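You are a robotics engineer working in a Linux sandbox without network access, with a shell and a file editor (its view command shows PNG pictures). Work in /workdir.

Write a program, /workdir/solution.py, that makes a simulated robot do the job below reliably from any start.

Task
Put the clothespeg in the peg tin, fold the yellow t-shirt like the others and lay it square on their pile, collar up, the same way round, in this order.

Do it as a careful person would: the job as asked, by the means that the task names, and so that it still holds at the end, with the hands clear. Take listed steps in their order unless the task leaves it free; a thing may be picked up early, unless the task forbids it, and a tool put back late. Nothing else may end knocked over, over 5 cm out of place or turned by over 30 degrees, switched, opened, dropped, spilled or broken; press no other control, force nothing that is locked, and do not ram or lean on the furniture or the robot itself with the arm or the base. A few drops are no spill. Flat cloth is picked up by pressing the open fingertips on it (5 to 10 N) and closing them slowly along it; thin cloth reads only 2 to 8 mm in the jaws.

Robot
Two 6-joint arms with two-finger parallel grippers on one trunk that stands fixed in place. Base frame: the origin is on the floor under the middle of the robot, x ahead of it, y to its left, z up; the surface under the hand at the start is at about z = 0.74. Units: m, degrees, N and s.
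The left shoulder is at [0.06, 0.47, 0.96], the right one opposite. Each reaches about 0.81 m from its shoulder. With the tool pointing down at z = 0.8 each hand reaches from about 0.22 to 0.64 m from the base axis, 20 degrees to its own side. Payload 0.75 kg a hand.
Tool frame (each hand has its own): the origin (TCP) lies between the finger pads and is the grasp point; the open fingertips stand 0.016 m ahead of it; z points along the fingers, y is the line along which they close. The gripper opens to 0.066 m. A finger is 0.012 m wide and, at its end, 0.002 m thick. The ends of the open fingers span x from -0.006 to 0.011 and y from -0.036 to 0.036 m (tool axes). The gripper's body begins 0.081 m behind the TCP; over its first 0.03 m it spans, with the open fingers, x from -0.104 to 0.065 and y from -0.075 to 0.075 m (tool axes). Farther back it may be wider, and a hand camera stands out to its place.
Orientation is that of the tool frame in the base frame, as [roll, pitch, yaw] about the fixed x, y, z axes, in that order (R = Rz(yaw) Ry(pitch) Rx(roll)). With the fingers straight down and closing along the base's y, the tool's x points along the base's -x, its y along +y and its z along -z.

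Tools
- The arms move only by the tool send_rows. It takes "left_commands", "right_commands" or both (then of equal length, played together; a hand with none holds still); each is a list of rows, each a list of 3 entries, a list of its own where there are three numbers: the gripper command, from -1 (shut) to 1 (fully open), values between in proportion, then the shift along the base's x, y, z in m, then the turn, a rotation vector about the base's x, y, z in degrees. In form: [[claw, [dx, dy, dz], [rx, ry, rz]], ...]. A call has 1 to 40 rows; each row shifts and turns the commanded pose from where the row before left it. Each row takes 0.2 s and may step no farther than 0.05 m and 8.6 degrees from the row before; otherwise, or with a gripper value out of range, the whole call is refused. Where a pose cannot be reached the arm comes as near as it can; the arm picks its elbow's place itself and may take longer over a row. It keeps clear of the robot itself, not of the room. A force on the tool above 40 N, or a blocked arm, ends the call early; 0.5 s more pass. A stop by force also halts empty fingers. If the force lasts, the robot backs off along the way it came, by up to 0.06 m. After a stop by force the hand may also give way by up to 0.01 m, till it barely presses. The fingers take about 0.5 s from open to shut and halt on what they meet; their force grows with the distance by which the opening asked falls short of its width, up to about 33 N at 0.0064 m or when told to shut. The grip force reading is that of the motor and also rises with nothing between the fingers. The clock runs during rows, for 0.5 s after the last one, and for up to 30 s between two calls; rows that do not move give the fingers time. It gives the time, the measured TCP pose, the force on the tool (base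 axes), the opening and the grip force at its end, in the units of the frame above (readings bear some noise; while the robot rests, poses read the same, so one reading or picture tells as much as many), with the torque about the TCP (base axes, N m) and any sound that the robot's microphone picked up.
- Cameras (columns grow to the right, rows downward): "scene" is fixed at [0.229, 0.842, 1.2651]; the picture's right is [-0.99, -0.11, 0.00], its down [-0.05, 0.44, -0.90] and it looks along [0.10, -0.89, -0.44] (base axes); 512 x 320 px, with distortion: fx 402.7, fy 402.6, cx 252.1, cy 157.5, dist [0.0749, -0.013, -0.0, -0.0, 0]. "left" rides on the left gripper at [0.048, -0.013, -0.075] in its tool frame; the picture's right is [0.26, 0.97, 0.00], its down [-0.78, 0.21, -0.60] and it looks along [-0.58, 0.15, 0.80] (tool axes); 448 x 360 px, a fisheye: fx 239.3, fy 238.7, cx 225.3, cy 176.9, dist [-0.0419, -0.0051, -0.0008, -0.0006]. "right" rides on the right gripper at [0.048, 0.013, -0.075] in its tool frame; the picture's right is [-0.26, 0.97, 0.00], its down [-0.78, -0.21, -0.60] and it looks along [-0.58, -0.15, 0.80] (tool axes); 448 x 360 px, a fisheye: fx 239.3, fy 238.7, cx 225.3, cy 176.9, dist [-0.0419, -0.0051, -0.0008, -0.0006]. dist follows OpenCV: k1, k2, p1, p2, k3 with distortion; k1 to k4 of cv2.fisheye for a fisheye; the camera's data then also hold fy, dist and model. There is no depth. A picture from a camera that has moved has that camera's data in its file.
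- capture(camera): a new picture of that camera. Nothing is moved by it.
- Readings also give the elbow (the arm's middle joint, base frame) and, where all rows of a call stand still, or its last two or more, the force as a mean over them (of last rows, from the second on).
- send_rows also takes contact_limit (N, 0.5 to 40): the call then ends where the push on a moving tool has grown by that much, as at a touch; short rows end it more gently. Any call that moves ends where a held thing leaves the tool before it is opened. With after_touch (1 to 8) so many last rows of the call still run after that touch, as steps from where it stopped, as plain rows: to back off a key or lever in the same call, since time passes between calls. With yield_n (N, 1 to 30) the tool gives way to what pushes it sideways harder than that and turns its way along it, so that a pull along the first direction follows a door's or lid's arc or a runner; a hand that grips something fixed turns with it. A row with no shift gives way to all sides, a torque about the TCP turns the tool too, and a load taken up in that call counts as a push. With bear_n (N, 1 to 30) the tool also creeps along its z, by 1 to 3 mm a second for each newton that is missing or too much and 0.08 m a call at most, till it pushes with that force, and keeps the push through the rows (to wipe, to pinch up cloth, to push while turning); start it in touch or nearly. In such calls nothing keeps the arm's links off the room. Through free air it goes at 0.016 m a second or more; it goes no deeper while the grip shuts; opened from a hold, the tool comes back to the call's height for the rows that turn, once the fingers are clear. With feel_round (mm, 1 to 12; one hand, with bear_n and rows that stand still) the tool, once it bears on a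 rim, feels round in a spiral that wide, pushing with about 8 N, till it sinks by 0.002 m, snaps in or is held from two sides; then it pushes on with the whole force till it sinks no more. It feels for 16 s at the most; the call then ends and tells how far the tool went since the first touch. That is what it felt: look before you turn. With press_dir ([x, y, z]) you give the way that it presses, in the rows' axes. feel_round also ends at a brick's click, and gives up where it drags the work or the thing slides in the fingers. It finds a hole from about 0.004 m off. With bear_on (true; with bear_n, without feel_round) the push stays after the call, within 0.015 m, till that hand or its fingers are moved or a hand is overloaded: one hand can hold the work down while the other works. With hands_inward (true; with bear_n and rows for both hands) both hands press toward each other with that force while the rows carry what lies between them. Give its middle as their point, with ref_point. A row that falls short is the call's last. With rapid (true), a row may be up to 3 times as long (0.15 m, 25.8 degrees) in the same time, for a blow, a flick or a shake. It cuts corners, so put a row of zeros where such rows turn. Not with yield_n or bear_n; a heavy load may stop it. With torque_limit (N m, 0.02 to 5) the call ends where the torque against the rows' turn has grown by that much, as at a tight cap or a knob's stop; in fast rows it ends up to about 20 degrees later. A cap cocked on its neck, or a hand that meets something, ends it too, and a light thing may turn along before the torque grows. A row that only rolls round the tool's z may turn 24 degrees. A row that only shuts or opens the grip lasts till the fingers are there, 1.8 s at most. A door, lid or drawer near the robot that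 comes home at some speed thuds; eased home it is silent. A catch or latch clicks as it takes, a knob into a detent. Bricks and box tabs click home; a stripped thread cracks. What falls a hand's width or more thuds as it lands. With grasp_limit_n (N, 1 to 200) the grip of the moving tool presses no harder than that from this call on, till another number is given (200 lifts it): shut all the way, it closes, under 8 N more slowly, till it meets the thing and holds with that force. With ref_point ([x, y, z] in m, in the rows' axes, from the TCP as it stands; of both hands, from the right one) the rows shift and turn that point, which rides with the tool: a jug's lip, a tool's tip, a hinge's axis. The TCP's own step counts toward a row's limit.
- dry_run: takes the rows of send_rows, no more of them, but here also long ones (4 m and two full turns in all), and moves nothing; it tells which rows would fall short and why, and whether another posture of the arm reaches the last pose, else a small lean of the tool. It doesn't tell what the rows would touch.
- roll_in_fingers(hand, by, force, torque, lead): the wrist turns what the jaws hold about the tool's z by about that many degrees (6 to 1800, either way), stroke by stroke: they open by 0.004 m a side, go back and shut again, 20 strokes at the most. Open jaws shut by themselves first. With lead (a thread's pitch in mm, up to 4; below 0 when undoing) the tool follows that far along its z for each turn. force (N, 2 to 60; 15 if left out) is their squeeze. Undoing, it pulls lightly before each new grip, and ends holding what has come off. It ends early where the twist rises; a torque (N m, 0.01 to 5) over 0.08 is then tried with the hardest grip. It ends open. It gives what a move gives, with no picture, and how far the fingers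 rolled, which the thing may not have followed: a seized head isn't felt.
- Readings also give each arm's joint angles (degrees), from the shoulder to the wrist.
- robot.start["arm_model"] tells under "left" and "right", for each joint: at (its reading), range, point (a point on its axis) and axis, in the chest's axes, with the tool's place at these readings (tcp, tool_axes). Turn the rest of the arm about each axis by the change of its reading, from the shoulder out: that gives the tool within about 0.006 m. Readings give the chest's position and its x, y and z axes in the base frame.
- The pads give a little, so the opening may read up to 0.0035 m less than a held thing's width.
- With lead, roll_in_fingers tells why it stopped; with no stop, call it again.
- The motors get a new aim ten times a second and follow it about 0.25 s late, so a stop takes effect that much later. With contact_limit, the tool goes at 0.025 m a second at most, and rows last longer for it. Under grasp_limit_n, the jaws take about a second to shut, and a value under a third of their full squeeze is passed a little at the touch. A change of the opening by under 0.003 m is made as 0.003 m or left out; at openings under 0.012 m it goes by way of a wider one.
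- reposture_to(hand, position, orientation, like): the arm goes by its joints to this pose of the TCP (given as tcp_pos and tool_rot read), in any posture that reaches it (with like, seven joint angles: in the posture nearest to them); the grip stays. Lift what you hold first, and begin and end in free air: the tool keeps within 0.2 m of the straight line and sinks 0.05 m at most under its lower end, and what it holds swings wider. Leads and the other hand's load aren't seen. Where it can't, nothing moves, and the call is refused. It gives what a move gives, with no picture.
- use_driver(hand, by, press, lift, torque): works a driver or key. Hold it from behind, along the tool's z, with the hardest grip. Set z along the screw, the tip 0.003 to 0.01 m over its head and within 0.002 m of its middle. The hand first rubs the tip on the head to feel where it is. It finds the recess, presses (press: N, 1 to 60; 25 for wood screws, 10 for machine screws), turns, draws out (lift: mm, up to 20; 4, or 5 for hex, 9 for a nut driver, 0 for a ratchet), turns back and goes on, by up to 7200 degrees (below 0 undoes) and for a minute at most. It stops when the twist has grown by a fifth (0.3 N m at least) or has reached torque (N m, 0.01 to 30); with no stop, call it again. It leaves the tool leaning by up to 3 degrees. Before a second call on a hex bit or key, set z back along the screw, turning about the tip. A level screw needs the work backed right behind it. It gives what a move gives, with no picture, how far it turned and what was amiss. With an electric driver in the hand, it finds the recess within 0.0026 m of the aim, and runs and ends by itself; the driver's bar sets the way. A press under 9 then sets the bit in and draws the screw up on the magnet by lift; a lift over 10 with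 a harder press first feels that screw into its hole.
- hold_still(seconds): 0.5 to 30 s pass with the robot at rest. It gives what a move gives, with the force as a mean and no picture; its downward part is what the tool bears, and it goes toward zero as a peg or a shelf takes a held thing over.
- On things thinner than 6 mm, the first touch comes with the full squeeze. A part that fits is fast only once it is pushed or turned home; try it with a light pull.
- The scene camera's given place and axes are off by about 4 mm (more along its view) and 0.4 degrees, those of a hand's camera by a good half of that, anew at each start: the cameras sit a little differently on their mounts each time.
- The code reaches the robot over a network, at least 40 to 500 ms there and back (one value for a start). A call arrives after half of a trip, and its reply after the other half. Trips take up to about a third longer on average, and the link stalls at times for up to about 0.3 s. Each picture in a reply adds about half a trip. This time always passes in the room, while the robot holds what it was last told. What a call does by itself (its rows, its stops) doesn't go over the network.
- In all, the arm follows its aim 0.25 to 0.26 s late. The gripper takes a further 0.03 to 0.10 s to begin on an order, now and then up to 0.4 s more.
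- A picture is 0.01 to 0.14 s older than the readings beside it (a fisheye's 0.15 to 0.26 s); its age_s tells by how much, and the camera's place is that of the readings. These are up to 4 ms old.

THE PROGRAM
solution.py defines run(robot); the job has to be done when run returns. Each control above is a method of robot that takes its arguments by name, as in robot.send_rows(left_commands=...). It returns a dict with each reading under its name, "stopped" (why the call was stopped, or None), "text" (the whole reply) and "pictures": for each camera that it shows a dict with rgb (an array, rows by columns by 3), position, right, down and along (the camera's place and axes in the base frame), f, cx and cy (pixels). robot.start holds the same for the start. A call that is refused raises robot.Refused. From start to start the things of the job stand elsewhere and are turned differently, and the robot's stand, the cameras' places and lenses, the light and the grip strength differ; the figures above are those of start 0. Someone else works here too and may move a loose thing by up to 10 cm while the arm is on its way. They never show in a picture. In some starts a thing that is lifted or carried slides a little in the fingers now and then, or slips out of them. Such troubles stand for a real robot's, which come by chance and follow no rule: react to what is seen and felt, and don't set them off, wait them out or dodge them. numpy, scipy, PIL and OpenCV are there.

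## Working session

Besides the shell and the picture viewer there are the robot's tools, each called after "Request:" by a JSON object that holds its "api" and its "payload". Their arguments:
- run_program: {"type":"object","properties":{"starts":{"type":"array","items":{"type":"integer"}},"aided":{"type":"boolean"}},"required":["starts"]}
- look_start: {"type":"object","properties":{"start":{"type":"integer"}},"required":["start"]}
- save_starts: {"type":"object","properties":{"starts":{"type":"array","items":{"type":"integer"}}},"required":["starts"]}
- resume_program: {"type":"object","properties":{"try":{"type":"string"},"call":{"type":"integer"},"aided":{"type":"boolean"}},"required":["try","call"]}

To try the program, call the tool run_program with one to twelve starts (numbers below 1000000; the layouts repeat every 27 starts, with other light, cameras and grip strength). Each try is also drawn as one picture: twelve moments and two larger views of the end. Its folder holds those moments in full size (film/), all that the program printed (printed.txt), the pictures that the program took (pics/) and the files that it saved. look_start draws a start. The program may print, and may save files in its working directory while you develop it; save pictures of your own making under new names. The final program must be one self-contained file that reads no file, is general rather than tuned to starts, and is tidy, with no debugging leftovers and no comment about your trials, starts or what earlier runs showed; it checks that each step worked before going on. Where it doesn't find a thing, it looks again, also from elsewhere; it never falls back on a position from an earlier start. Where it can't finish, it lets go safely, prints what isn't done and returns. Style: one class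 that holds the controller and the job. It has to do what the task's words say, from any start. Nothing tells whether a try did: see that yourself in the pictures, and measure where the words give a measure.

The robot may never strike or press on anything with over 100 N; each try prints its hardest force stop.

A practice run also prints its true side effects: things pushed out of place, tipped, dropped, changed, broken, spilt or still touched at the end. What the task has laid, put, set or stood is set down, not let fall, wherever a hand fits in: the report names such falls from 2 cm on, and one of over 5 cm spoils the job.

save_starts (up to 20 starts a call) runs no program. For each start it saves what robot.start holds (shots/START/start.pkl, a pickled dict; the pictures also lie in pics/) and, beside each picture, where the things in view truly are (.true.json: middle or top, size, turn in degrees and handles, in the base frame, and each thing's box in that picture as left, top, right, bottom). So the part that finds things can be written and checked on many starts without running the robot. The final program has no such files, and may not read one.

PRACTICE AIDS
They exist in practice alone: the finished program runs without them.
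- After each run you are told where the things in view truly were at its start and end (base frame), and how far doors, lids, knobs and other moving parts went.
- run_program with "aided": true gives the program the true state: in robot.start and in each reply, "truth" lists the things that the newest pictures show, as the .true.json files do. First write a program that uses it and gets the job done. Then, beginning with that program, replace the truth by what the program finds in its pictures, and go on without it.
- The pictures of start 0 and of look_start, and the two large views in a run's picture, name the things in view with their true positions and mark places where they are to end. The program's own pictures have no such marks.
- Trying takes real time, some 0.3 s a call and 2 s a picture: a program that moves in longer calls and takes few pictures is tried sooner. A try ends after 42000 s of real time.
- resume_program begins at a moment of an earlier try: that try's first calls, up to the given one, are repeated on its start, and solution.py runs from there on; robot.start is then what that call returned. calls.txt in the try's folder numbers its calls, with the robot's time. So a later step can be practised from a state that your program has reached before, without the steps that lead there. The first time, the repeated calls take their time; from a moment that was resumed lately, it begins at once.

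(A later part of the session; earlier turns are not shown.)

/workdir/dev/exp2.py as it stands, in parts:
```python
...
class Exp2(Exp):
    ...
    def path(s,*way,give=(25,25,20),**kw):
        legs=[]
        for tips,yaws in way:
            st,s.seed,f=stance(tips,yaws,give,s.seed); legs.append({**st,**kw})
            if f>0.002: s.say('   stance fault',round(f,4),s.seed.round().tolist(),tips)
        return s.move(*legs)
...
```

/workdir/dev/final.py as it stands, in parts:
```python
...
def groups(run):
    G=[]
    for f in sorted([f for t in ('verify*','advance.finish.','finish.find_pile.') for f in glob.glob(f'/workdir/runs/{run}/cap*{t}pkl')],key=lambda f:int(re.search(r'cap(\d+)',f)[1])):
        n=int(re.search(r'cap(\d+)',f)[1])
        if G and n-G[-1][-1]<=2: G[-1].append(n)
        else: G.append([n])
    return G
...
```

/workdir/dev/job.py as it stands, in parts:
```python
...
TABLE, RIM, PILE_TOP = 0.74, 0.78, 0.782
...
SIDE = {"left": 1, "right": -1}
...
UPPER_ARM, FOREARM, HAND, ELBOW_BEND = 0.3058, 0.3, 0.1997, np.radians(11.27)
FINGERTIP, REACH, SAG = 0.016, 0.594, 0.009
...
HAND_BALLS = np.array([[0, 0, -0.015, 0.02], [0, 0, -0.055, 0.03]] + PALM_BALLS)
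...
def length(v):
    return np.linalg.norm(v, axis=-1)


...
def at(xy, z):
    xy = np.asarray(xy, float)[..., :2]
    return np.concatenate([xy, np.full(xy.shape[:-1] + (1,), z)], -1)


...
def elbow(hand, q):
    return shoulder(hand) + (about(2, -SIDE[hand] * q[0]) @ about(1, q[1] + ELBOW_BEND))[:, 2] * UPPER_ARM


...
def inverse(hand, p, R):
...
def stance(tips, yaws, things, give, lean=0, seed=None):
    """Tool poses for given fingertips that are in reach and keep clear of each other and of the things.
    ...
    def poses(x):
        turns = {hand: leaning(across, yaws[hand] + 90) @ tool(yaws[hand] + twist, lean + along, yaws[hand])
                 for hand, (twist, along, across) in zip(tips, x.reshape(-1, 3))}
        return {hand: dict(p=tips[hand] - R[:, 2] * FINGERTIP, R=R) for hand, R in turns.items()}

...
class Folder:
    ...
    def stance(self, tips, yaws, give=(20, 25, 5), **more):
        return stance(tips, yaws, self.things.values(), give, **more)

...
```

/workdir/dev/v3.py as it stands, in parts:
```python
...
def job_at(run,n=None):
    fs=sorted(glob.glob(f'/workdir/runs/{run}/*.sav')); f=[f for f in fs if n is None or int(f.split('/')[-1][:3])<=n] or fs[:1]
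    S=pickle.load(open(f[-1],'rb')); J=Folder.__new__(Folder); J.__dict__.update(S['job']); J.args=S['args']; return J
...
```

```bash
cd /workdir/dev; python3 steps.py 029_start32 029_start34 029_start36 029_start37 029_start39 029_start43 029_start44 029_start45 029_start56 029_start65 029_start84 029_start89
```

```text
== 029_start32
regain regain grasp_peg grasp_peg make_room 
#68 t=104 lift_heap open_out t t spread 
#107 t=166 ov0.87 noSh spread 
#124 t=191 ov0.64 take_end open_out t spread 
#151 t=232 ov0.88 noSh spread 
#168 t=256 ov0.62 take_end open_out t spread 
#195 t=298 ov0.93 lay_flat 
#209 t=324 ov0.93 open=T halve0.006 fetch_pile ppptake_halved drape verify ppppverify 
end #362 t=551
== 029_start34
regain regain grasp_peg grasp_peg make_room 
#68 t=112 lift_heap open_out t t spread 
#107 t=176 ov0.93 noSh spread 
#124 t=202 ov0.90 noSh take_end open_out t spread 
#149 t=242 ov0.93 noSh spread 
#167 t=269 ov0.90 lay_flat 
#181 t=295 ov0.88 noSh spread 
#199 t=321 ov0.94 lay_flat 
#213 t=346 ov0.89 open=T halve0.006 fetch_pile pppptake_halved drape verify pppp[#351 push stopped in row 3 (right hand): the force o] regain pppppverify 
end #427 t=666
== 029_start36
regain regain grasp_peg [#28 grasp_peg the grasp missed the peg] grasp_peg make_room 
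#75 t=124 lift_heap open_out t t spread 
#114 t=190 ov0.93 lay_flat 
#128 t=218 ov0.90 open=T halve0.006 fetch_pile pppptake_halved drape verify ppppverify 
end #303 t=490
== 029_start37
regain regain grasp_peg grasp_peg make_room 
#68 t=110 lift_heap open_out t t spread 
#106 t=175 ov0.58 take_end open_out t spread 
#131 t=217 ov0.95 noSh spread 
#149 t=243 ov0.68 take_end open_out t spread 
#175 t=286 ov0.94 lay_flat 
#189 t=311 ov0.94 open=T halve0.014 fetch_pile pppptake_halved drape verify pppp[#320 push stopped in row 2 (right hand): the force o] regain pp[#342 push stopped in row 3 (right hand): the force o] regain ppppverify 
end #414 t=651
== 029_start39
regain regain grasp_peg make_room 
#50 t=83 lift_heap open_out t t spread 
#87 t=147 ov0.88 lay_flat 
#101 t=172 ov0.84 noSh noHold take_end open_out t spread 
#128 t=214 ov0.89 lay_flat 
#142 t=240 ov0.93 open=T halve0.006 fetch_pile ppppptake_halved drape verify ppppppverify 
end #347 t=534
== 029_start43
regain regain grasp_peg make_room 
#50 t=81 lift_heap open_out t t spread 
#88 t=140 ov0.90 noSh noHold take_end open_out t spread 
#113 t=181 ov0.92 noSh spread 
#131 t=206 ov0.88 lay_flat 
#145 t=231 ov0.83 noSh spread 
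#163 t=258 ov0.93 lay_flat 
#177 t=282 ov0.92 open=T halve0.006 fetch_pile pppptake_halved drape verify pppppverify 
end #352 t=542
== 029_start44
regain regain grasp_peg grasp_peg make_room 
#68 t=107 lift_heap open_out t t spread 
#107 t=165 ov0.66 take_end open_out t spread [#132 tauten stopped in row 1 (left hand): the held thi] lay_aside 
#136 t=210 regain regain ov0.30 take_end open_out t t spread 
#174 t=268 ov0.86 noSh noHold take_end open_out t spread 
#200 t=308 ov0.94 noSh noHold take_end open_out t spread 
#227 t=348 ov0.91 noSh noHold take_end open_out t spread 
#252 t=389 ov0.87 noSh spread 
#265 t=410 ov0.83 noSh take_end open_out t spread 
#292 t=454 ov0.92 lay_flat 
#306 t=477 ov0.86 open=T halve0.006 fetch_pile ppppptake_halved [#401 hoist a pose is out of reach] lay_aside 
#405 t=620 regain [#417 find_pile a pose is out of reach] 
#418 t=632 regain [#438 find_pile the pile is not in sight] 
#440 t=653 [#458 find_pile the pile is not in sight] 
#460 t=670 [#478 find_pile the pile is not in sight] 
#480 t=688 [#498 find_pile the pile is not in sight] 
end #498 t=703
== 029_start45
regain regain grasp_peg [#28 grasp_peg the grasp missed the peg] grasp_peg grasp_peg make_room 
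#93 t=139 lift_heap open_out t t spread 
#132 t=203 ov0.65 take_end open_out t spread 
#158 t=243 ov0.86 noSh noHold take_end open_out t spread 
#185 t=283 ov0.86 noSh spread 
#203 t=308 ov0.62 take_end [#213 pinch stopped in row 4 (right hand): the force o] 
#214 t=321 regain ov0.49 take_end open_out t spread 
#243 t=364 ov0.76 lay_flat 
#257 t=389 ov0.67 take_end open_out t spread 
#283 t=428 ov0.92 noSh spread 
#301 t=452 ov0.94 lay_flat 
#315 t=477 ov0.92 open=T halve0.014 fetch_pile ppppppppptake_halved drape verify pppp[#517 push stopped in row 3 (right hand): the force o] regain verify 
end #541 t=800
== 029_start56
regain regain grasp_peg grasp_peg make_room 
#68 t=116 lift_heap open_out t t spread 
#107 t=184 ov0.76 noSh noHold take_end open_out t spread 
#133 t=230 ov0.95 noSh noHold take_end open_out t spread [#158 spread stopped in row 4 (right hand): the held th] lay_aside 
#162 t=286 regain regain ov0.32 take_end open_out t [#185 pinch stopped in row 3 (right hand): the force o] lay_aside 
#189 t=335 regain ov0.36 take_end open_out t spread 
#217 t=383 ov0.91 noHold noHold take_end open_out t spread 
#243 t=433 ov0.94 noHold noHold take_end open_out t spread 
#268 t=478 ov0.87 noSh noHold take_end open_out t spread 
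#293 t=521 ov0.95 noSh noHold take_end open_out t spread 
#319 t=567 ov0.92 noSh noHold take_end open_out t spread 
#345 t=614 ov0.90 lay_flat 
#359 t=642 ov0.91 open=T halve0.014 fetch_pile pppptake_halved drape 
end #444 t=784
== 029_start65
regain regain grasp_peg grasp_peg make_room 
#68 t=113 lift_heap open_out t t spread 
#105 t=175 ov0.91 noSh spread 
#122 t=201 ov0.87 noSh take_end open_out t spread 
#149 t=242 ov0.94 noSh spread 
#167 t=268 ov0.55 take_end open_out t spread 
#194 t=312 ov0.66 take_end open_out t spread 
#220 t=354 ov0.90 noSh spread 
#238 t=379 ov0.63 take_end open_out t spread 
#265 t=422 ov0.57 take_end open_out t spread 
#291 t=462 ov0.90 noSh spread 
#309 t=488 ov0.90 lay_flat 
#323 t=514 ov0.92 open=T halve0.014 fetch_pile ppppptake_halved drape verify ppppppverify 
end #511 t=797
== 029_start84
regain regain grasp_peg grasp_peg [#46 grasp_peg the grasp missed the peg] grasp_peg make_room 
#93 t=134 lift_heap open_out t t spread 
#131 t=194 ov0.92 lay_flat 
#145 t=218 ov0.88 open=T halve0.006 fetch_pile pppptake_halved drape verify [#237 verify the shirt is not neat: its edges are off t] 
#239 t=372 lift_heap lay_aside 
#254 t=392 pppppov0.32 take_end open_out t t spread 
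#358 t=540 ov0.94 lay_flat 
#372 t=564 ov0.92 open=T halve0.006 fetch_pile pppptake_halved drape verify ppppverify pppppp
end #594 t=893
== 029_start89
regain regain grasp_peg grasp_peg make_room 
#68 t=121 lift_heap open_out t t spread 
#106 t=189 ov0.93 lay_flat 
#120 t=217 ov0.81 noSh noHold take_end open_out t spread 
#146 t=265 ov0.87 lay_flat 
#160 t=292 ov0.75 noSh noHold take_end open_out t spread 
#185 t=336 ov0.89 noSh spread 
#203 t=366 ov0.93 noHold take_end open_out t spread 
#228 t=410 ov0.92 noSh spread 
#245 t=440 ov0.80 lay_flat 
#259 t=466 ov0.66 take_end open_out t spread 
#286 t=511 ov0.93 lay_flat 
#300 t=538 ov0.87 open=T halve0.006 fetch_pile ppp[#354 push stopped in row 2 (right hand): the force o] regain pppptake_halved drape verify ppppppppp
end #526 t=919
```

```bash
cd /workdir/runs; grep -n -A22 '> take_halved' 029_start44/log.txt | cut -c1-330 | grep -v '   true'; grep errors 029_start44/log.txt; python3 - <<'E'
import re,glob,numpy as np
E=[]
for f in glob.glob('/workdir/runs/029_start*/log.txt'):
    if '44' in f: continue
    for l in open(f):
        if l.startswith('#') and 'stopped' not in l:
            for m in re.finditer(r' e\[(-?\d+),(-?\d+),(-?\d+)\]',l):
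                E.append((np.linalg.norm([int(x) for x in m.groups()]),l.split()[1],f[-10:-8],l.split()[0]))
E.sort(reverse=True); print([(round(e[0]),)+e[1:] for e in E[:25]])
E
```

```text
495:   > take_halved [90]
496-    > read_halved [90]
497-#391 take_halved.read_halved [597.9 s,6 rows,real 5/9637]  | l [0.37,0.24,1.105] e[-3,1,-2] lean 1 F[-3,4,-2] w66.1 | r [0.37,-0.1,1.105] e[1,2,2] lean 1 F[-3,-4,-3] w65.8
498-#394 take_halved.read_halved [599.6 s,4 rows,real 3/9643]  | l [0.5,0.26,1.08] e[-2,0,-3] lean 9 F[-5,2,-2] w66.1 | r [0.5,-0.12,1.08] e[-1,3,2] lean 16 F[-1,-1,1] w65.8
499-     = read_halved <frame=[0.464, -0.224, 92.389] fold=0.221 mask=arr(220, 400) top=left> (cpu 0.5)
502-    > pinch [{left:[0.364, 0.134] right:[0.369, 0.019]} {left:-87.611 right:-87.611} 0.060 1]
503-#398 take_halved.pinch [604.5 s,17 rows,real 9/9655]  | l [0.364,0.14,0.8] e[-3,3,2] lean 20 F[0,0,2] w59.8 | r [0.369,0.017,0.801] e[-1,-1,5] lean 4 F[1,1,2] w59.8
504-#399 take_halved.pinch [606.6 s,6 rows,real 43/9698]  | l [0.365,0.139,0.749] e[-2,-6,16] lean 22 F[-4,4,20] w9.8 | r [0.368,0.016,0.744] e[1,2,14] lean 5 F[-1,-2,11] w8.0
505-#400 take_halved.pinch [607.5 s,1 rows,real 21/9719]  | l [0.365,0.139,0.794] e[-7,2,-8] lean 19 F[3,-2,-3] w7.3 | r [0.368,0.016,0.789] e[-4,-5,-11] lean 3 F[3,4,-2] w7.3
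506-    > hoist [{left:[0.404, 0.137, 1.132] right:[0.409, 0.016, 1.132]}]
507-#401 take_halved.hoist [608.8 s,9 rows,real 25/9745]  | l [0.403,0.139,1.148] e[-53,5,-306] lean 14 F[1,-1,-3] w7.3 | r [0.406,0.007,1.145] e[-48,0,-313] lean 2 F[0,0,-2] w7.3 left hand out of reach, approached as far as the arm can: row 2 (row 2: the arm would meet the other arm; short by 0.004 m and 0.0 degrees)
508-     ! hoist a pose is out of reach
509-    ! take_halved a pose is out of reach
510-   ! finish a pose is out of reach
511-  ! advance a pose is out of reach
512- > set_down 
513-#402 set_down [610.4 s,3 rows,real 24/9768]  | r [0.406,0.007,1.225] e[-44,3,-308] lean 11 F[5,6,0] w54.9
514-  > lay_aside [left]
515-#403 set_down.lay_aside [616.8 s,29 rows,real 172/9940]  | l [0.44,0.18,0.8] e[4,-5,8] lean 2 F[0,0,3] w7.3 | r [0.34,-0.42,1.04] e[-23,31,-275] lean 41 F[-3,18,26] w66.1
516-#404 set_down.lay_aside [618.4 s,3 rows,real 45/9985]  | l [0.44,0.18,0.88] e[1,-1,-9] lean 1 F[1,0,-2] w54.9
517-#405 set_down [619.9 s,3 rows,real 23/10008]  | l [0.44,0.18,0.96] e[3,-3,-11] lean 1 F[0,0,-2] w54.9 | r [0.34,-0.42,1.12] e[-40,0,-293] lean 37 F[1,0,-1] w54.9
   errors [-0.  -0.2 -0.   0.1  1.   2.3] [-0.3  0.1  0.   0.7  1.2 -1.3]
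[(48, 'return_pile.push', '43', '#291'), (37, 'return_pile.push', '32', '#340'), (35, 'open_out.trail', '84', '#343'), (34, 'fetch_pile.push', '89', '#353'), (33, 'open_out.trail', '89', '#92'), (33, 'fetch_pile.push', '89', '#340'), (32, 'return_pile.push', '32', '#339'), (32, 'advance.halve', '56', '#375'), (31, 'advance.halve', '34', '#229'), (31, 'advance.halve', '89', '#316'), (31, 'stow_peg.deliver_peg', '89', '#49'), (31, 'advance.halve', '32', '#225'), (31, 'advance.halve', '84', '#161'), (31, 'stow_peg.deliver_peg', '37', '#49'), (30, 'advance.halve', '39', '#158'), (30, 'open_out.spread', '89', '#286'), (30, 'finish.drape', '34', '#306'), (30, 'advance.halve', '84', '#388'), (30, 'lay_flat.pinch', '89', '#255'), (30, 'return_pile.push', '84', '#510'), (30, 'take_off.lay_aside', '84', '#254'), (30, 'advance.halve', '45', '#331'), (30, 'advance.halve', '65', '#339'), (30, 'stow_peg.deliver_peg', '65', '#49'), (29, 'open_out.trail', '37', '#92')]
```

```bash
cd /workdir/runs; for r in 36 45 84; do echo == $r; grep -B9 -A14 '! grasp_peg' 029_start$r/log.txt | cut -c1-250; done
```

```text
== 36
#21 stow_peg [38.6 s,9 rows,real 35/137]  | r [0.573,-0.447,1.06] e[1,0,2] lean 1 F[-8,-1,-3] w66.0
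#23 stow_peg [40.7 s,5 rows,real 5/145]  | r [0.515,-0.504,1.06] e[5,0,-6] lean 2 F[7,0,3] w66.0
  = tin_in [0.646, -0.466, 249.233] (cpu 0.3)
  = peg_in [0.32, -0.02, 168.0, 0.74] (cpu 5.6)
  > grasp_peg [right [0.32, -0.02, 168.0, 0.74] -0.000]
#25 stow_peg.grasp_peg [50.1 s,13 rows,real 23/176]  | l [0.34,0.42,1.04] e[0,-2,5] lean 1 F[3,0,1] w66.0 | r [0.291,-0.014,0.888] e[-1,-4,-3] lean 1 F[-3,-6,0] w66.0
   = peg_in [0.324, -0.02, 168.0, 0.74] (cpu 1.7)
#27 stow_peg.grasp_peg [53.4 s,3 rows,real 7/187]  | r [0.324,-0.02,0.798] e[-2,-3,3] lean 1 F[0,0,1] w40.0
#28 stow_peg.grasp_peg [55.5 s,4 rows,real 6/193]  | r [0.326,-0.017,0.758] e[-3,-6,-1] lean 1 F[-3,-6,2] w0.0
   ! grasp_peg the grasp missed the peg
#29 stow_peg [57.0 s,3 rows,real 4/197]  | l [0.34,0.42,1.12] e[-1,0,-1] lean 1 F[-3,0,-2] w40.0 | r [0.326,-0.017,0.838] e[-3,-8,-17] lean 3 F[0,0,-2] w40.0
#30 stow_peg [59.2 s,8 rows,real 6/204]  | l [0.36,0.2,1.08] e[-1,3,0] lean 16 F[-4,4,-3] w66.0 | r [0.36,-0.2,1.08] e[-2,2,-9] lean 17 F[-1,0,-3] w66.0
#33 stow_peg [63.0 s,13 rows,real 9/217]  | l [0.46,0.3,1.02] e[2,-1,-3] lean 10 F[4,-1,1] w66.0 | r [0.46,-0.3,1.02] e[1,2,-6] lean 10 F[5,2,1] w66.0
#36 stow_peg [67.5 s,16 rows,real 11/231]  | l [0.5,0.36,1.1] e[1,-3,-9] lean 8 F[0,0,-2] w66.0 | r [0.5,-0.36,1.1] e[1,4,-8] lean 8 F[-2,-1,-3] w66.0
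#39 stow_peg [70.2 s,8 rows,real 6/241]  | l [0.42,0.18,1.0] e[1,1,5] lean 20 F[0,-1,2] w66.0 | r [0.42,-0.18,1.0] e[3,0,3] lean 20 F[0,-1,2] w66.0
#42 stow_peg [74.2 s,14 rows,real 9/254]  | l [0.33,0.25,1.12] e[3,-2,-1] lean 8 F[3,-2,2] w66.0 | r [0.33,-0.25,1.12] e[4,1,0] lean 9 F[4,2,3] w66.0
#46 stow_peg [77.5 s,9 rows,real 6/265]  | r [0.572,-0.447,1.06] e[2,-3,-3] lean 1 F[-9,0,-4] w66.0
#48 stow_peg [79.4 s,5 rows,real 5/272]  | r [0.515,-0.503,1.06] e[4,-1,-7] lean 2 F[8,0,2] w66.0
  = tin_in [0.646, -0.466, 248.232] (cpu 0.2)
  = peg_in [0.348, -0.116, 168.0, 0.74] (cpu 4.2)
  > grasp_peg [right [0.348, -0.116, 168.0, 0.74] -0.000]
#50 stow_peg.grasp_peg [86.8 s,11 rows,real 17/295]  | l [0.34,0.42,1.04] e[1,-2,4] lean 1 F[2,-2,0] w66.0 | r [0.319,-0.11,0.888] e[-1,-4,0] lean 1 F[-3,-5,0] w66.0
   = peg_in [0.352, -0.116, 168.0, 0.74] (cpu 1.3)
#52 stow_peg.grasp_peg [89.7 s,3 rows,real 7/305]  | r [0.352,-0.116,0.798] e[-2,-2,3] lean 1 F[-2,0,1] w40.0
== 45
#21 stow_peg [37.1 s,7 rows,real 35/144]  | r [0.528,-0.251,1.06] e[-1,1,-2] lean 0 F[-7,-4,-3] w65.9
#23 stow_peg [38.9 s,5 rows,real 4/150]  | r [0.508,-0.362,1.06] e[2,2,-7] lean 2 F[7,2,3] w65.9
  = tin_in [0.684, -0.235, -87.168] (cpu 0.2)
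  = peg_in [0.396, 0.188, 162.0, 0.74] (cpu 4.2)
  > grasp_peg [left [0.396, 0.188, 162.0, 0.74] 0]
#25 stow_peg.grasp_peg [45.4 s,7 rows,real 15/174]  | l [0.367,0.197,0.888] e[1,2,5] lean 0 F[1,-1,2] w65.9 | r [0.34,-0.42,1.04] e[1,1,2] lean 1 F[3,1,2] w65.9
   = peg_in [0.396, 0.188, 162.0, 0.74] (cpu 1.6)
#27 stow_peg.grasp_peg [48.4 s,3 rows,real 7/187]  | l [0.396,0.188,0.798] e[-8,3,3] lean 1 F[-4,2,0] w40.0
#28 stow_peg.grasp_peg [50.4 s,4 rows,real 6/192]  | l [0.404,0.185,0.758] e[-7,3,2] lean 1 F[-4,2,1] w0.0
   ! grasp_peg the grasp missed the peg
#29 stow_peg [51.8 s,3 rows,real 4/197]  | l [0.404,0.185,0.838] e[-6,5,-11] lean 3 F[-1,1,-2] w40.0 | r [0.34,-0.42,1.12] e[-1,0,0] lean 1 F[-3,0,-2] w40.0
#30 stow_peg [53.8 s,7 rows,real 5/201]  | l [0.36,0.2,1.08] e[0,0,1] lean 16 F[-5,4,-3] w65.9 | r [0.36,-0.2,1.08] e[1,-1,2] lean 16 F[-4,-5,-3] w65.9
#33 stow_peg [57.3 s,13 rows,real 8/213]  | l [0.46,0.3,1.02] e[1,-2,-4] lean 10 F[6,-3,1] w65.9 | r [0.46,-0.3,1.02] e[2,2,-4] lean 10 F[5,2,1] w65.9
#36 stow_peg [61.4 s,16 rows,real 10/226]  | l [0.5,0.36,1.1] e[1,-3,-10] lean 8 F[-1,-1,-3] w65.9 | r [0.5,-0.36,1.1] e[2,2,-7] lean 8 F[-2,0,-3] w65.9
#39 stow_peg [63.9 s,8 rows,real 5/235]  | l [0.42,0.18,1.0] e[2,1,3] lean 20 F[0,0,2] w65.9 | r [0.42,-0.18,1.0] e[2,-2,4] lean 20 F[0,0,1] w65.9
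#42 stow_peg [67.5 s,14 rows,real 9/247]  | l [0.33,0.25,1.12] e[4,-1,-1] lean 9 F[4,-2,2] w65.9 | r [0.33,-0.25,1.12] e[5,0,1] lean 9 F[3,2,3] w65.9
#46 stow_peg [69.8 s,6 rows,real 5/256]  | r [0.528,-0.251,1.06] e[0,2,-1] lean 0 F[-8,-4,-4] w65.9
#48 stow_peg [71.5 s,5 rows,real 4/262]  | r [0.508,-0.361,1.06] e[4,2,-6] lean 2 F[8,2,2] w65.9
  = tin_in [0.679, -0.238, 93.445] (cpu 0.3)
  = peg_in [0.496, 0.208, 162.0, 0.74] (cpu 5.0)
  > grasp_peg [left [0.496, 0.208, 162.0, 0.74] 0]
#50 stow_peg.grasp_peg [78.9 s,7 rows,real 18/287]  | l [0.467,0.217,0.888] e[-7,0,-3] lean 2 F[-5,2,0] w65.9 | r [0.34,-0.42,1.04] e[1,2,3] lean 1 F[3,0,1] w65.9
   = peg_in [0.496, 0.208, 162.0, 0.74] (cpu 1.4)
#52 stow_peg.grasp_peg [81.6 s,3 rows,real 7/298]  | l [0.496,0.208,0.798] e[-9,2,-2] lean 2 F[-6,3,0] w40.0
== 84
#39 stow_peg [57.9 s,6 rows,real 5/202]  | r [0.559,-0.335,1.06] e[3,-3,-12] lean 1 F[9,2,3] w65.9
#41 stow_peg [59.6 s,5 rows,real 4/207]  | r [0.52,-0.441,1.06] e[2,0,-8] lean 2 F[8,1,2] w65.9
  = tin_in [0.716, -0.347, 287.159] (cpu 0.2)
  = peg_in [0.42, -0.032, 156.0, 0.74] (cpu 2.4)
  > grasp_peg [right [0.42, -0.032, 156.0, 0.74] 2.544]
#43 stow_peg.grasp_peg [65.3 s,12 rows,real 13/225]  | l [0.34,0.42,1.04] e[1,-2,4] lean 1 F[2,-1,0] w65.9 | r [0.387,-0.017,0.888] e[-2,-4,-2] lean 3 F[-5,-7,0] w65.9
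   = peg_in [0.424, -0.036, 162.0, 0.74] (cpu 1.7)
#45 stow_peg.grasp_peg [68.3 s,3 rows,real 7/236]  | r [0.424,-0.036,0.798] e[-2,-3,4] lean 2 F[1,0,1] w40.1
#46 stow_peg.grasp_peg [70.3 s,4 rows,real 5/241]  | r [0.426,-0.033,0.758] e[-4,-6,-2] lean 3 F[-6,-7,1] w0.0
   ! grasp_peg the grasp missed the peg
#47 stow_peg [71.7 s,3 rows,real 4/245]  | l [0.34,0.42,1.12] e[-1,0,2] lean 1 F[-3,0,-2] w40.1 | r [0.426,-0.033,0.838] e[-5,-10,-21] lean 3 F[0,0,-2] w40.1
#48 stow_peg [73.9 s,8 rows,real 7/252]  | l [0.36,0.22,1.08] e[2,2,1] lean 16 F[-5,4,-2] w65.9 | r [0.36,-0.22,1.08] e[1,1,-10] lean 17 F[-1,2,-3] w65.9
#51 stow_peg [77.3 s,13 rows,real 9/263]  | l [0.46,0.32,1.02] e[1,0,-3] lean 10 F[3,-2,1] w65.9 | r [0.46,-0.32,1.02] e[2,1,-2] lean 10 F[4,2,2] w65.9
#54 stow_peg [81.5 s,16 rows,real 10/277]  | l [0.5,0.38,1.1] e[1,-3,-6] lean 8 F[-1,2,-2] w65.9 | r [0.5,-0.38,1.1] e[0,4,-6] lean 8 F[-1,-1,-2] w65.9
#57 stow_peg [83.9 s,8 rows,real 5/285]  | l [0.42,0.2,1.0] e[0,2,5] lean 20 F[0,0,1] w65.9 | r [0.42,-0.2,1.0] e[1,-1,2] lean 20 F[1,0,1] w65.9
#60 stow_peg [87.6 s,14 rows,real 9/297]  | l [0.33,0.27,1.12] e[3,-1,2] lean 9 F[3,-2,3] w65.9 | r [0.33,-0.27,1.12] e[5,1,0] lean 9 F[2,1,1] w65.9
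#64 stow_peg [90.1 s,8 rows,real 6/308]  | r [0.559,-0.335,1.06] e[-2,0,-2] lean 0 F[-8,-2,-4] w65.9
#66 stow_peg [91.8 s,5 rows,real 4/313]  | r [0.52,-0.441,1.06] e[3,-1,-7] lean 2 F[8,0,3] w65.9
  = tin_in [0.716, -0.348, 287.331] (cpu 0.2)
  = peg_in [0.432, -0.1, 162.0, 0.74] (cpu 4.2)
  > grasp_peg [right [0.432, -0.1, 162.0, 0.74] 2.622]
#68 stow_peg.grasp_peg [99.0 s,10 rows,real 18/337]  | l [0.34,0.42,1.04] e[1,0,7] lean 0 F[0,-1,2] w65.9 | r [0.398,-0.089,0.888] e[-3,-4,-1] lean 2 F[-4,-5,0] w65.9
   = peg_in [0.432, -0.1, 162.0, 0.74] (cpu 1.8)
#70 stow_peg.grasp_peg [102.0 s,3 rows,real 8/349]  | r [0.432,-0.1,0.798] e[-4,-1,5] lean 2 F[0,1,2] w40.1
```

```bash
cd /workdir/dev; cat > t_gap.py <<'E'
import re,glob,sys
import job
from job import *
def clearance(poses):
    H=[]
    for hand,pose in poses.items():
        p,R=pose['p'],pose['R']; q,wrist=inverse(hand,p,R),p-R[:,2]*HAND
        H.append(np.r_[np.c_[HAND_BALLS[:,:3]@R.T+p,HAND_BALLS[:,3]],np.c_[np.linspace(wrist,elbow(hand,q),8),np.full(8,0.033)]])
    a,b=H; return np.min(length(a[:,None,:3]-b[:,:3])-a[:,None,3]-b[:,3])
def along(A,B,n=9):
    out=[]
    for s in np.linspace(0,1,n):
        out.append(clearance({h:dict(p=A[h]['p']*(1-s)+B[h]['p']*s,R=Rotation.from_rotvec(Rotation.from_matrix(B[h]['R']@A[h]['R'].T).as_rotvec()*s).as_matrix()@A[h]['R']) for h in SIDE}))
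    return np.array(out)
if __name__=='__main__':
  for f in sorted(glob.glob('/workdir/runs/02[6-9]_start*/log.txt')):
    t=open(f).read()
    for m in re.finditer(r'> pinch \[\{left:\[(.*?)\] right:\[(.*?)\]\} \{left:(\S+) right:(\S+)\} 0.060 1\]',t):
        spots={h:np.array(eval(m[i+1])) for i,h in enumerate(SIDE)}; yaws={h:float(m[i+3]) for i,h in enumerate(SIDE)}
        P=stance({h:at(spots[h],TABLE) for h in SIDE},yaws,[],(20,25,5))
        y={h:yaws[h]+tw for h,tw in zip(SIDE,P.turns[::3])}
        o=''
        for seed in (None,P.turns*[0,1,1,0,1,1]):
            A={h:dict(p=P.poses[h]['p']+[0,0,0.04],R=P.poses[h]['R']) for h in SIDE}; mins=[]
            for tips in ({h:at(spots[h],TABLE+0.11) for h in SIDE},{h:at(spots[h]+[0.04,0.003*SIDE[h]],PILE_TOP+0.35) for h in SIDE}):
                Q=stance(tips,y,[],(25,25,20),seed=seed); seed=Q.turns; mins.append(along(A,Q.poses).min()); A=Q.poses
                o+=' %s %.0f'%(Q.turns.round().astype(int).tolist(),mins[-1]*1000)
            o+=' |'
        print(f[14:25],'%.3f'%length(spots['left']-spots['right']),P.turns.round().astype(int).tolist(),'|',o)
E
python3 t_gap.py
```

```text
026_start12 0.138 [0, 14, 0, 0, -4, 0] |  [0, 14, 0, 0, -4, 0] 18 [0, 6, 4, 0, -26, 14] 18 | [0, 14, 0, 0, -4, 0] 18 [0, 6, 4, 0, -26, 14] 18 |
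026_start33 0.126 [0, 18, 0, 0, -4, 0] |  [0, 18, 0, 0, -4, 0] 18 [0, 9, 7, 0, -31, 12] 18 | [0, 18, 0, 0, -4, 0] 18 [0, 9, 7, 0, -31, 12] 18 |
026_start38 0.151 [0, 10, 0, 0, -4, 0] |  [0, 10, 0, 0, -6, 1] 18 [0, 3, 2, 0, -38, 17] 18 | [0, 10, 0, 0, -6, 1] 18 [0, 3, 2, 0, -38, 17] 18 |
026_start47 0.138 [0, 14, 0, 0, -4, 0] |  [1, 14, -1, 1, -3, 1] 18 [0, 0, 0, 0, -36, 15] 18 | [0, 14, 0, 0, -4, 0] 18 [0, 0, 0, 0, -36, 15] 17 |
026_start57 0.125 [0, 18, 0, 0, -4, 0] |  [0, 18, 0, 0, -4, 0] 18 [0, 10, 6, 0, -30, 14] 18 | [0, 18, 0, 0, -4, 0] 18 [0, 10, 6, 0, -30, 14] 18 |
026_start62 0.145 [0, 8, 0, 0, -15, 0] |  [1, 8, -1, 1, -14, 5] 18 [0, 10, 11, 0, -45, 22] 18 | [1, 8, -1, 1, -14, 5] 18 [0, 10, 11, 0, -45, 22] 18 |
026_start67 0.144 [0, 13, 0, 0, -3, 0] |  [1, 13, -1, 1, -3, 1] 18 [0, 1, 0, 0, -36, 15] 18 | [1, 12, -1, 1, -4, 0] 18 [0, 1, 0, 0, -36, 15] 18 |
026_start68 0.133 [0, 16, 0, 0, -4, 0] |  [0, 16, 1, 0, -4, 0] 18 [0, 8, 5, 0, -29, 13] 18 | [0, 16, 0, 0, -4, 0] 18 [0, 8, 5, 0, -29, 13] 18 |
026_start68 0.142 [0, 13, 0, 0, -3, 0] |  [0, 13, 0, 0, -3, 0] 18 [0, 7, 4, 0, -25, 13] 18 | [0, 13, 0, 0, -3, 0] 18 [0, 7, 4, 0, -25, 13] 18 |
026_start76 0.142 [0, 13, 0, 0, -3, 0] |  [0, 13, 0, 0, -3, 0] 18 [0, 0, 0, 0, -36, 13] 18 | [0, 13, 0, 0, -3, 0] 18 [0, 0, 0, 0, -36, 13] 18 |
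028_start31 0.142 [0, 13, 0, 0, -3, 0] |  [1, 14, -1, 1, -1, 1] 18 [0, 2, 1, 0, -34, 15] 18 | [0, 13, 0, 0, -3, 0] 18 [0, 2, 1, 0, -34, 15] 18 |
029_start32 0.142 [0, 13, 0, 0, -3, 0] |  [0, 14, 0, 0, -1, 0] 18 [0, 0, 0, 0, -35, 12] 17 | [0, 13, 0, 0, -3, 0] 18 [0, 0, 0, 0, -35, 12] 18 |
029_start34 0.144 [0, 13, 0, 0, -3, 0] |  [1, 13, -1, 1, -2, 1] 18 [0, 1, 0, 0, -35, 14] 18 | [0, 13, 0, 0, -3, 0] 18 [0, 1, 0, 0, -35, 14] 18 |
029_start36 0.145 [0, 12, 0, 0, -3, 0] |  [0, 13, 0, 0, -1, 0] 18 [0, 0, 0, 0, -34, 13] 17 | [0, 12, 0, 0, -3, 0] 18 [0, 0, 0, 0, -34, 13] 18 |
029_start37 0.144 [0, 13, 0, 0, -3, 0] |  [0, 13, 0, 0, -3, 0] 18 [0, 5, 3, 0, -31, 13] 18 | [0, 13, 0, 0, -3, 0] 18 [0, 5, 3, 0, -31, 13] 18 |
029_start39 0.141 [0, 13, 0, 0, -3, 0] |  [1, 14, -1, 1, -1, 1] 18 [0, 3, 2, 0, -35, 12] 18 | [0, 13, 0, 0, -3, 0] 18 [0, 3, 2, 0, -35, 12] 18 |
029_start43 0.142 [0, 13, 0, 0, -3, 0] |  [0, 14, 0, 0, -1, 0] 18 [0, 1, 1, 0, -34, 13] 17 | [0, 13, 0, 0, -3, 0] 18 [0, 1, 1, 0, -34, 13] 18 |
029_start44 0.115 [0, 21, 0, 0, -5, 0] |  [0, 21, 0, 0, -5, 0] 18 [0, 7, 4, 0, -32, 16] 17 | [0, 21, 0, 0, -5, 0] 18 [0, 7, 4, 0, -32, 16] 17 |
029_start45 0.122 [0, 19, 0, 0, -4, 0] |  [-2, 18, 2, -2, -4, -2] 17 [0, 6, 4, 0, -35, 12] 16 | [0, 19, 0, 0, -4, 0] 18 [0, 6, 4, 0, -35, 12] 17 |
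029_start56 0.136 [0, 15, 0, 0, -4, 0] |  [0, 15, 1, 0, -4, 0] 18 [0, 5, 3, 0, -32, 14] 18 | [0, 15, 0, 0, -4, 0] 18 [0, 5, 3, 0, -32, 14] 18 |
029_start65 0.141 [0, 13, 0, 0, -3, 0] |  [0, 13, 0, 0, -3, 0] 18 [0, 7, 5, 0, -32, 15] 18 | [0, 13, 0, 0, -3, 0] 18 [0, 7, 5, 0, -32, 15] 18 |
029_start84 0.146 [0, 12, 0, 0, -4, 0] |  [0, 11, 0, 0, -5, 1] 18 [0, 6, 5, 0, -38, 15] 18 | [0, 11, -1, 0, -5, 1] 18 [0, 6, 5, 0, -38, 15] 18 |
029_start84 0.146 [0, 12, 0, 0, -3, 0] |  [1, 11, -1, 1, -5, 1] 18 [0, 5, 4, 0, -38, 14] 18 | [1, 11, -1, 1, -5, 1] 18 [0, 5, 4, 0, -38, 14] 18 |
029_start89 0.130 [0, 14, 0, 0, -12, 0] |  [1, 13, -1, 1, -12, 4] 18 [0, 12, 11, 0, -43, 22] 18 | [1, 13, -1, 1, -12, 3] 18 [0, 12, 11, 0, -43, 22] 18 |
```

```bash
cd /workdir/dev; cat > /tmp/t.py <<'E'
import sys; sys.path.insert(0,'/workdir/dev')
from t_gap import *
from v3 import job_at
J=job_at('029_start44',400)
spots={'left':np.array([0.364,0.134]),'right':np.array([0.369,0.019])}; yaws=dict.fromkeys(SIDE,-87.611)
P=J.stance({h:at(spots[h],TABLE) for h in SIDE},yaws); print(P.turns.round(1),P.fault)
y={h:yaws[h]+tw for h,tw in zip(SIDE,P.turns[::3])}
rng=np.random.default_rng(0)
for k in range(12):
    e={'left':np.array([-7,2,-8])*1e-3+rng.normal(0,0.001,3),'right':np.array([-4,-5,-11])*1e-3+rng.normal(0,0.001,3)}
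    base={'left':np.array([0.365,0.139,0.794]),'right':np.array([0.368,0.016,0.789])}
    tips={h:base[h]+e[h]+P.poses[h]['R'][:,2]*FINGERTIP+[0,0,0.07] for h in SIDE}
    o=''
    for seed in (None,P.turns*[0,1,1,0,1,1]):
        Q=J.stance(tips,y,(25,25,20),seed=seed)
        A={h:dict(p=base[h],R=P.poses[h]['R']) for h in SIDE}
        o+=' %s %s'%(Q.turns.round().astype(int).tolist(),(along(A,Q.poses,5)*1000).round())
    print(o)
E
python3 /tmp/t.py
```

```text
[-0.  20.7  0.  -0.  -4.9  0. ] 3.9535704736141236e-05
 [0, 15, 0, 0, -1, 0] [23. 22. 20. 19. 18.] [0, 15, 0, 0, 0, 0] [23. 22. 20. 19. 18.]
 [1, 15, -1, 1, 0, 1] [23. 22. 20. 19. 18.] [1, 15, -1, 1, 0, 1] [23. 22. 20. 19. 18.]
 [-1, 15, 2, -1, 0, -1] [23. 21. 20. 19. 18.] [-1, 15, 1, -1, 0, -1] [23. 22. 20. 19. 18.]
 [-1, 15, 1, -1, 0, -1] [23. 22. 20. 19. 18.] [0, 15, 1, 0, 0, 0] [23. 22. 20. 19. 18.]
 [1, 15, -1, 1, 0, 1] [23. 22. 20. 19. 18.] [1, 15, -1, 1, 0, 1] [23. 22. 20. 19. 18.]
 [-1, 15, 2, -1, -1, -2] [23. 21. 20. 19. 18.] [-1, 15, 1, -1, 0, -1] [23. 22. 20. 19. 18.]
 [-1, 15, 1, -1, 0, -1] [23. 22. 20. 19. 18.] [-1, 15, 1, -1, 0, -1] [23. 21. 20. 19. 18.]
 [1, 16, -1, 1, 0, 1] [23. 22. 20. 19. 18.] [1, 16, -1, 0, 0, 1] [23. 22. 20. 19. 18.]
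 [1, 15, -1, 1, 0, 1] [23. 22. 20. 19. 18.] [1, 15, -1, 1, 0, 1] [23. 22. 20. 19. 18.]
 [-1, 14, 1, -1, -1, -1] [23. 22. 20. 19. 18.] [-1, 14, 1, -1, -1, -1] [23. 22. 20. 19. 18.]
 [0, 14, 0, 0, -2, 0] [23. 22. 20. 19. 18.] [0, 15, 0, 0, -2, 0] [23. 22. 20. 19. 18.]
 [1, 14, -1, 1, -1, 1] [23. 22. 20. 19. 18.] [1, 14, -1, 1, -1, 1] [23. 22. 20. 19. 18.]
```

```bash
cd /workdir/dev; cat tiplog.py; python3 tiplog.py 029_start34 029_start37 029_start45 029_start89 | cut -c1-260
```

```text
import sys,re,ast
import numpy as np
for run in sys.argv[1:]:
    print(run); loaded=False; seen=False
    for l in open(f'/workdir/runs/{run}/log.txt'):
        if '> drape' in l: loaded=True
        if '> lift_heap' in l: loaded=False
        m=re.search(r"best_push.*\('(\w+)', '(.*?)', '(.*?)'\)",l)
        if m: a=ast.literal_eval(m[2]); print('\n ','L' if loaded else '-',m[1][0],'%.2f %.2f %3.0f:'%tuple(a),end=' '); hand=m[1][0]; seen=True
        m=re.match(r'#(\d+) \S*push \[',l)
        if m:
            q=re.search(r'\| %s (\[.*?\]) e(\[.*?\]) lean (\d+) F(\[.*?\])'%hand,l)
            if not q: continue
            p,e,lean,F=[np.array(ast.literal_eval(x)) for x in q.groups()]
            dz=16*np.cos(np.radians(lean)); cmd=(p[2]-0.74)*1000-dz; tip=cmd+e[2]
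            if cmd<60: print('%.0f/%.0f(%.0f,%d)%s'%(cmd,tip,np.hypot(*e[:2]),F[2],'STOP' if 'stopped' in l else ''),end=' ')
        if 'true folded green' in l: g=l.split()[4:6]
        if 'true folded blue' in l and seen:
            b=l.split()[4:6]; G=np.array(ast.literal_eval(g[0])); B=np.array(ast.literal_eval(b[0])); a=np.radians(float(g[1])+90); d=(B-G)[:2]
            print('| rel',(np.array([d@[np.cos(a),np.sin(a)],d@[-np.sin(a),np.cos(a)]])*1000).round().astype(int).tolist(),int(float(b[1])-float(g[1])),end=''); seen=False
    print()
029_start34

  - r 0.38 -0.34 270: 20/25(4,2) -1/4(4,4) 3/4(15,2) 4/3(10,1) 4/4(5,0) 4/4(6,-3) 4/4(5,-1) 4/4(4,-1) 4/4(4,-1) | rel [10, -4] -2
  - r 0.53 -0.66 115: 20/20(7,2) 4/4(8,2) 8/2(4,2) 10/2(8,0) 11/2(5,-2) 11/2(5,-2) 12/4(7,-2) | rel [7, 2] -2
  - r 0.35 -0.63  57: 20/26(4,1) -2/3(10,3) 2/3(5,-2) 2/5(6,2) 1/2(7,1) 1/2(7,2) 2/3(6,2) | rel [6, 1] -1
  - r 0.40 -0.53  72: 20/24(0,2) 0/4(1,2) 4/4(6,2) 4/6(6,1) 2/3(5,2) 2/2(4,5) 3/3(3,4) 3/3(3,3) 3/4(2,4) 3/3(4,1) 3/3(6,2) | rel [6, 0] 0
  L r 0.39 -0.05 289: 20/15(3,1) 9/6(4,1) 12/5(4,0) 11/2(6,2) 12/3(9,-1) | rel [6, 0] 0
  L r 0.45 -0.09 288: 20/18(1,1) 6/4(3,0) 10/6(6,1) 8/2(4,0) 9/3(6,0) 10/7(5,1) 8/2(5,4) 9/2(9,3) 10/2(8,1) 11/2(8,-1) | rel [1, 2] 0
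  L r 0.36 -0.56  56: 20/23(4,2) 1/5(9,12) 5/5(6,1) 4/5(6,4) 4/5(5,3) | rel [1, 4] 1
  L r 0.35 -0.32 330: 20/25(4,2) -1/4(5,13) 3/4(23,15) 3/5(63,1)STOP | rel [1, 3] 0
  L r 0.50 -0.34 238: 20/26(5,2) -2/1(7,5) 2/1(16,3) 6/3(9,0) 6/2(9,0) | rel [1, 2] 0
  L r 0.34 -0.57  52: 20/30(3,1) -5/5(7,13) -1/5(4,1) -2/5(12,4) -2/5(14,9) | rel [1, 2] 0
  L r 0.35 -0.33 324: 20/28(1,1) -4/4(2,7) -0/5(6,2) -0/5(12,4) -1/4(20,8) -1/4(22,4) | rel [2, -2] -1
  L r 0.45 -0.57 122: 20/24(3,1) -0/3(5,2) 4/1(4,0) 5/2(5,-3) 6/6(5,-4) 4/5(5,-2) | rel [7, 5] 0
  L r 0.44 -0.29 283: 20/24(3,2) -0/2(5,2) 4/2(10,1) 5/7(6,2) 3/6(7,2) | rel [8, 3] 0
029_start37

  - r 0.49 -0.41 123: 20/24(4,2) 0/2(6,2) 4/0(8,2) 6/1(6,-3) 7/4(5,-2) 7/3(6,-3) | rel [13, -1] -3
  - r 0.45 -0.14 284: 20/20(5,1) 3/1(7,1) 7/-1(15,0) 10/0(8,-1) 11/0(7,-1) 13/1(8,-2) 14/4(6,-1) 14/5(6,-3) 13/5(7,-2) | rel [11, -9] 0
  - r 0.40 -0.48  78: 20/27(4,2) -3/3(6,4) 1/3(4,-2) 1/2(4,0) 2/3(4,-3) 2/8(2,2) -2/4(2,1) | rel [7, -1] -1
  - r 0.57 -0.41 144: 20/20(6,1) 4/3(6,-1) 8/0(5,0) 10/0(8,0) 11/2(8,-3) 12/6(8,-2) 10/6(5,-3) 8/4(6,-2) | rel [7, -6] -1
  L r 0.31 -0.12 -58: 20/20(5,-1) 5/10(3,1) 8/9(5,1) 4/0(8,0) 5/2(8,-2) 6/4(6,-3) 6/5(5,-2) | rel [3, -2] -1
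  L r 0.58 -0.34 141: 20/18(6,1) 6/3(5,1) 10/7(6,0) 8/0(6,1) 9/0(7,0) | rel [2, -2] -1
  L r 0.56 -0.28 140: 20/18(4,2) 6/6(4,1) 9/7(6,0) 7/5(5,0) 6/4(5,1) 6/3(6,2) | rel [2, 0] -1
  L r 0.39 -0.29  60: 20/25(2,2) -1/4(5,11) 3/4(37,8)STOP | rel [2, 0] -1
  L r 0.39 -0.09 240: 20/20(3,0) 4/6(4,0) 8/9(3,2) 4/8(3,6) 1/7(3,8) | rel [5, -2] 0
  L r 0.39 -0.33  70: 20/27(2,1) -3/4(6,4) 1/7(6,1) -1/4(12,4) -0/4(42,0)STOP | rel [7, -5] 0
  L r 0.34 -0.09 267: 20/22(4,1) 2/5(2,1) 6/-1(8,-1) 8/0(7,-2) 9/4(7,-2) 9/7(6,-2) 6/6(5,-3) 4/6(5,-2) | rel [4, -5] 0
  L r 0.40 -0.23 304: 20/26(1,1) -2/4(2,1) 2/-0(6,-1) 3/3(9,0) 4/7(7,2) 2/5(8,0) 1/4(7,1) 1/3(7,2) | rel [11, 2] 0
  L r 0.48 -0.55  98: 20/24(4,1) 0/2(7,2) 4/0(8,-2) 6/2(8,-1) 7/3(9,-2) | rel [10, 1] 0
  L r 0.55 -0.50  93: 20/25(4,1) -1/1(9,1) 3/1(20,0) 6/7(7,2) 4/7(10,5) 1/2(8,1) 2/3(6,2) | rel [5, -3] 0
029_start45

  - r 0.36 -0.23 617: 20/29(4,1) -5/1(7,2) -1/0(7,0) 1/1(5,-1) 2/3(6,-3) 2/6(5,-3) 0/6(4,-1) | rel [13, 0] -2
  - r 0.39 -0.33 644: 20/29(2,2) -5/3(4,1) -1/1(6,0) 0/1(5,-2) 1/2(9,-1) 2/6(7,1) 0/6(7,2) | rel [11, -6] -1
  - r 0.37 -0.62 449: 20/28(4,1) -5/4(7,10) -1/4(13,2) -1/4(6,2) -1/4(4,2) -1/4(4,0) -1/5(4,-1) -2/4(4,0) -2/6(6,0) -4/4(4,2) -4/5(4,2) | rel [7, 1] -1
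  - r 0.55 -0.38 506: 20/26(4,1) -2/2(6,1) 2/1(12,2) 4/1(8,0) 5/2(8,-2) 6/4(9,-2) 5/4(8,-2) | rel [6, -2] 0
  - r 0.48 -0.18 579: 20/23(7,2) 0/4(5,1) 5/6(4,1) 3/5(4,1) 2/0(5,0) 3/0(7,0) | rel [9, -3] -1
  - r 0.32 -0.11 294: 20/27(4,1) -3/1(9,1) 1/-1(10,0) 3/0(7,-2) 4/1(9,-2) | rel [10, 0] 0
  - r 0.30 -0.17 291: 20/28(4,1) -4/-1(7,5) 0/6(3,0) -2/1(5,0) -1/0(5,-1) 0/1(7,-2) 1/3(6,-3) 1/3(6,-2) 2/4(4,-3) 2/5(4,-3) 1/3(6,-2) 1/4(5,-3) | rel [9, -2] -2
  - r 0.46 -0.66 473: 20/27(5,1) -3/2(7,2) 1/1(7,1) 2/1(6,-1) 3/5(6,-3) 2/5(5,-2) 1/5(6,-2) 0/5(5,-2) | rel [8, -7] -2
  - r 0.47 -0.48 444: 20/29(5,1) -5/3(6,2) -1/2(11,2) -1/4(9,2) -1/3(9,1) -1/3(9,2) -1/3(9,2) -1/3(8,2) | rel [6, -1] -2
  L r 0.37 -0.09 294: 20/28(6,2) -3/0(9,3) 1/1(17,0) 4/0(7,-1) 6/2(7,-4) 7/3(8,-3) 7/4(7,-2) 7/4(7,-3) 7/5(6,-3) | rel [7, -2] -1
  L r 0.58 -0.47 473: 20/26(4,2) -1/5(4,0) 2/2(20,1) 5/6(7,2) 3/5(7,2) 2/1(18,0) 5/1(17,0) | rel [2, -1] -2
  L r 0.46 -0.17 584: 20/24(4,0) -0/2(5,1) 3/7(2,1) 1/0(5,0) 3/2(4,-2) 4/3(6,-3) | rel [4, 4] -2
  L r 0.38 -0.45 424: 20/32(2,2) -8/4(2,5) -4/5(5,2) -5/4(34,0)STOP | rel [6, -1] -1
029_start89

  - r 0.52 -0.23 630: 20/22(2,1) 2/3(3,1) 6/1(17,0) 9/1(5,1) 11/1(5,0) 12/1(7,-2) 13/2(8,-3) 14/3(7,-3) 14/3(7,-2) | rel [11, -8] -1
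  - r 0.57 -0.61 449: 20/21(9,2) 3/0(8,2) 7/-2(32,1) 11/2(8,0) 14/12(9,2) 8/12(16,6) 1/2(3,2) 3/0(3,4) | rel [9, -4] -2
  - r 0.38 -0.35 672: 20/27(4,0) -3/0(9,2) 1/0(34,20) 5/1(99,4)STOP | rel [9, -4] -2
  - r 0.42 -0.49 402: 20/28(4,2) -5/2(8,12) -1/4(8,1) -1/3(9,7) -1/3(9,3) | rel [1, -1] -3
  - r 0.59 -0.39 501: 20/23(3,1) 1/4(3,2) 5/3(6,0) 5/0(13,2) 9/1(8,-1) | rel [1, 2] -3
  - r 0.36 -0.32 691: 20/29(1,2) -5/3(2,2) -1/4(8,1) -1/5(1,2) -2/5(1,2) | rel [4, -1] -2
  - r 0.51 -0.46 433: 20/27(1,2) -3/3(3,1) 1/4(7,2) 1/3(9,1) 1/3(9,3) 2/3(16,3) 3/3(14,3) 3/1(7,2) 5/2(4,2) | rel [6, 0] -2
  L l 0.44 -0.02 650: 20/18(11,2) 6/5(8,2) 10/5(10,2) 10/5(8,2) 9/5(9,3) 8/4(6,2) | rel [4, -1] -2
  L r 0.46 -0.09 651: 20/22(7,1) 2/4(8,1) 6/3(9,2) 7/4(9,0) 7/2(8,0) 8/2(9,0) | rel [4, -3] -2
  L r 0.50 -0.14 652: 20/24(6,2) 1/4(6,1) 4/0(9,1) 6/1(22,4) 9/1(9,0) 10/1(10,0) 11/1(10,-1) | rel [6, 4] -2
  L r 0.50 -0.24 641: 20/22(5,1) 2/1(9,5) 6/1(18,3) 9/1(7,0) 10/1(8,-2) | rel [4, 0] -2
  L r 0.61 -0.51 469: 20/21(5,1) 3/3(5,0) 7/5(4,2) 5/4(7,2) 5/0(4,2) 7/1(5,2) 8/1(6,0) 9/1(7,0) | rel [5, -1] -2
  L r 0.49 -0.17 650: 20/22(5,2) 2/1(9,5) 6/2(23,4) 9/2(9,0) 10/1(9,0) 11/1(6,-1) 12/1(6,0) | rel [5, -1] -2
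  L r 0.61 -0.48 471: 20/18(5,1) 5/6(4,1) 10/9(3,2) 6/8(8,1) 3/-0(4,4) 5/1(5,2) 6/1(4,1) | rel [4, -2] -2
  L r 0.56 -0.38 472: 20/18(7,1) 6/1(10,2) 10/1(20,0) 13/1(11,-3) 14/1(13,-1) | rel [5, -1] -2
  L r 0.47 -0.12 650: 20/24(7,2) 1/2(8,1) 4/2(7,0) 5/1(5,4) 6/1(4,0) 
```

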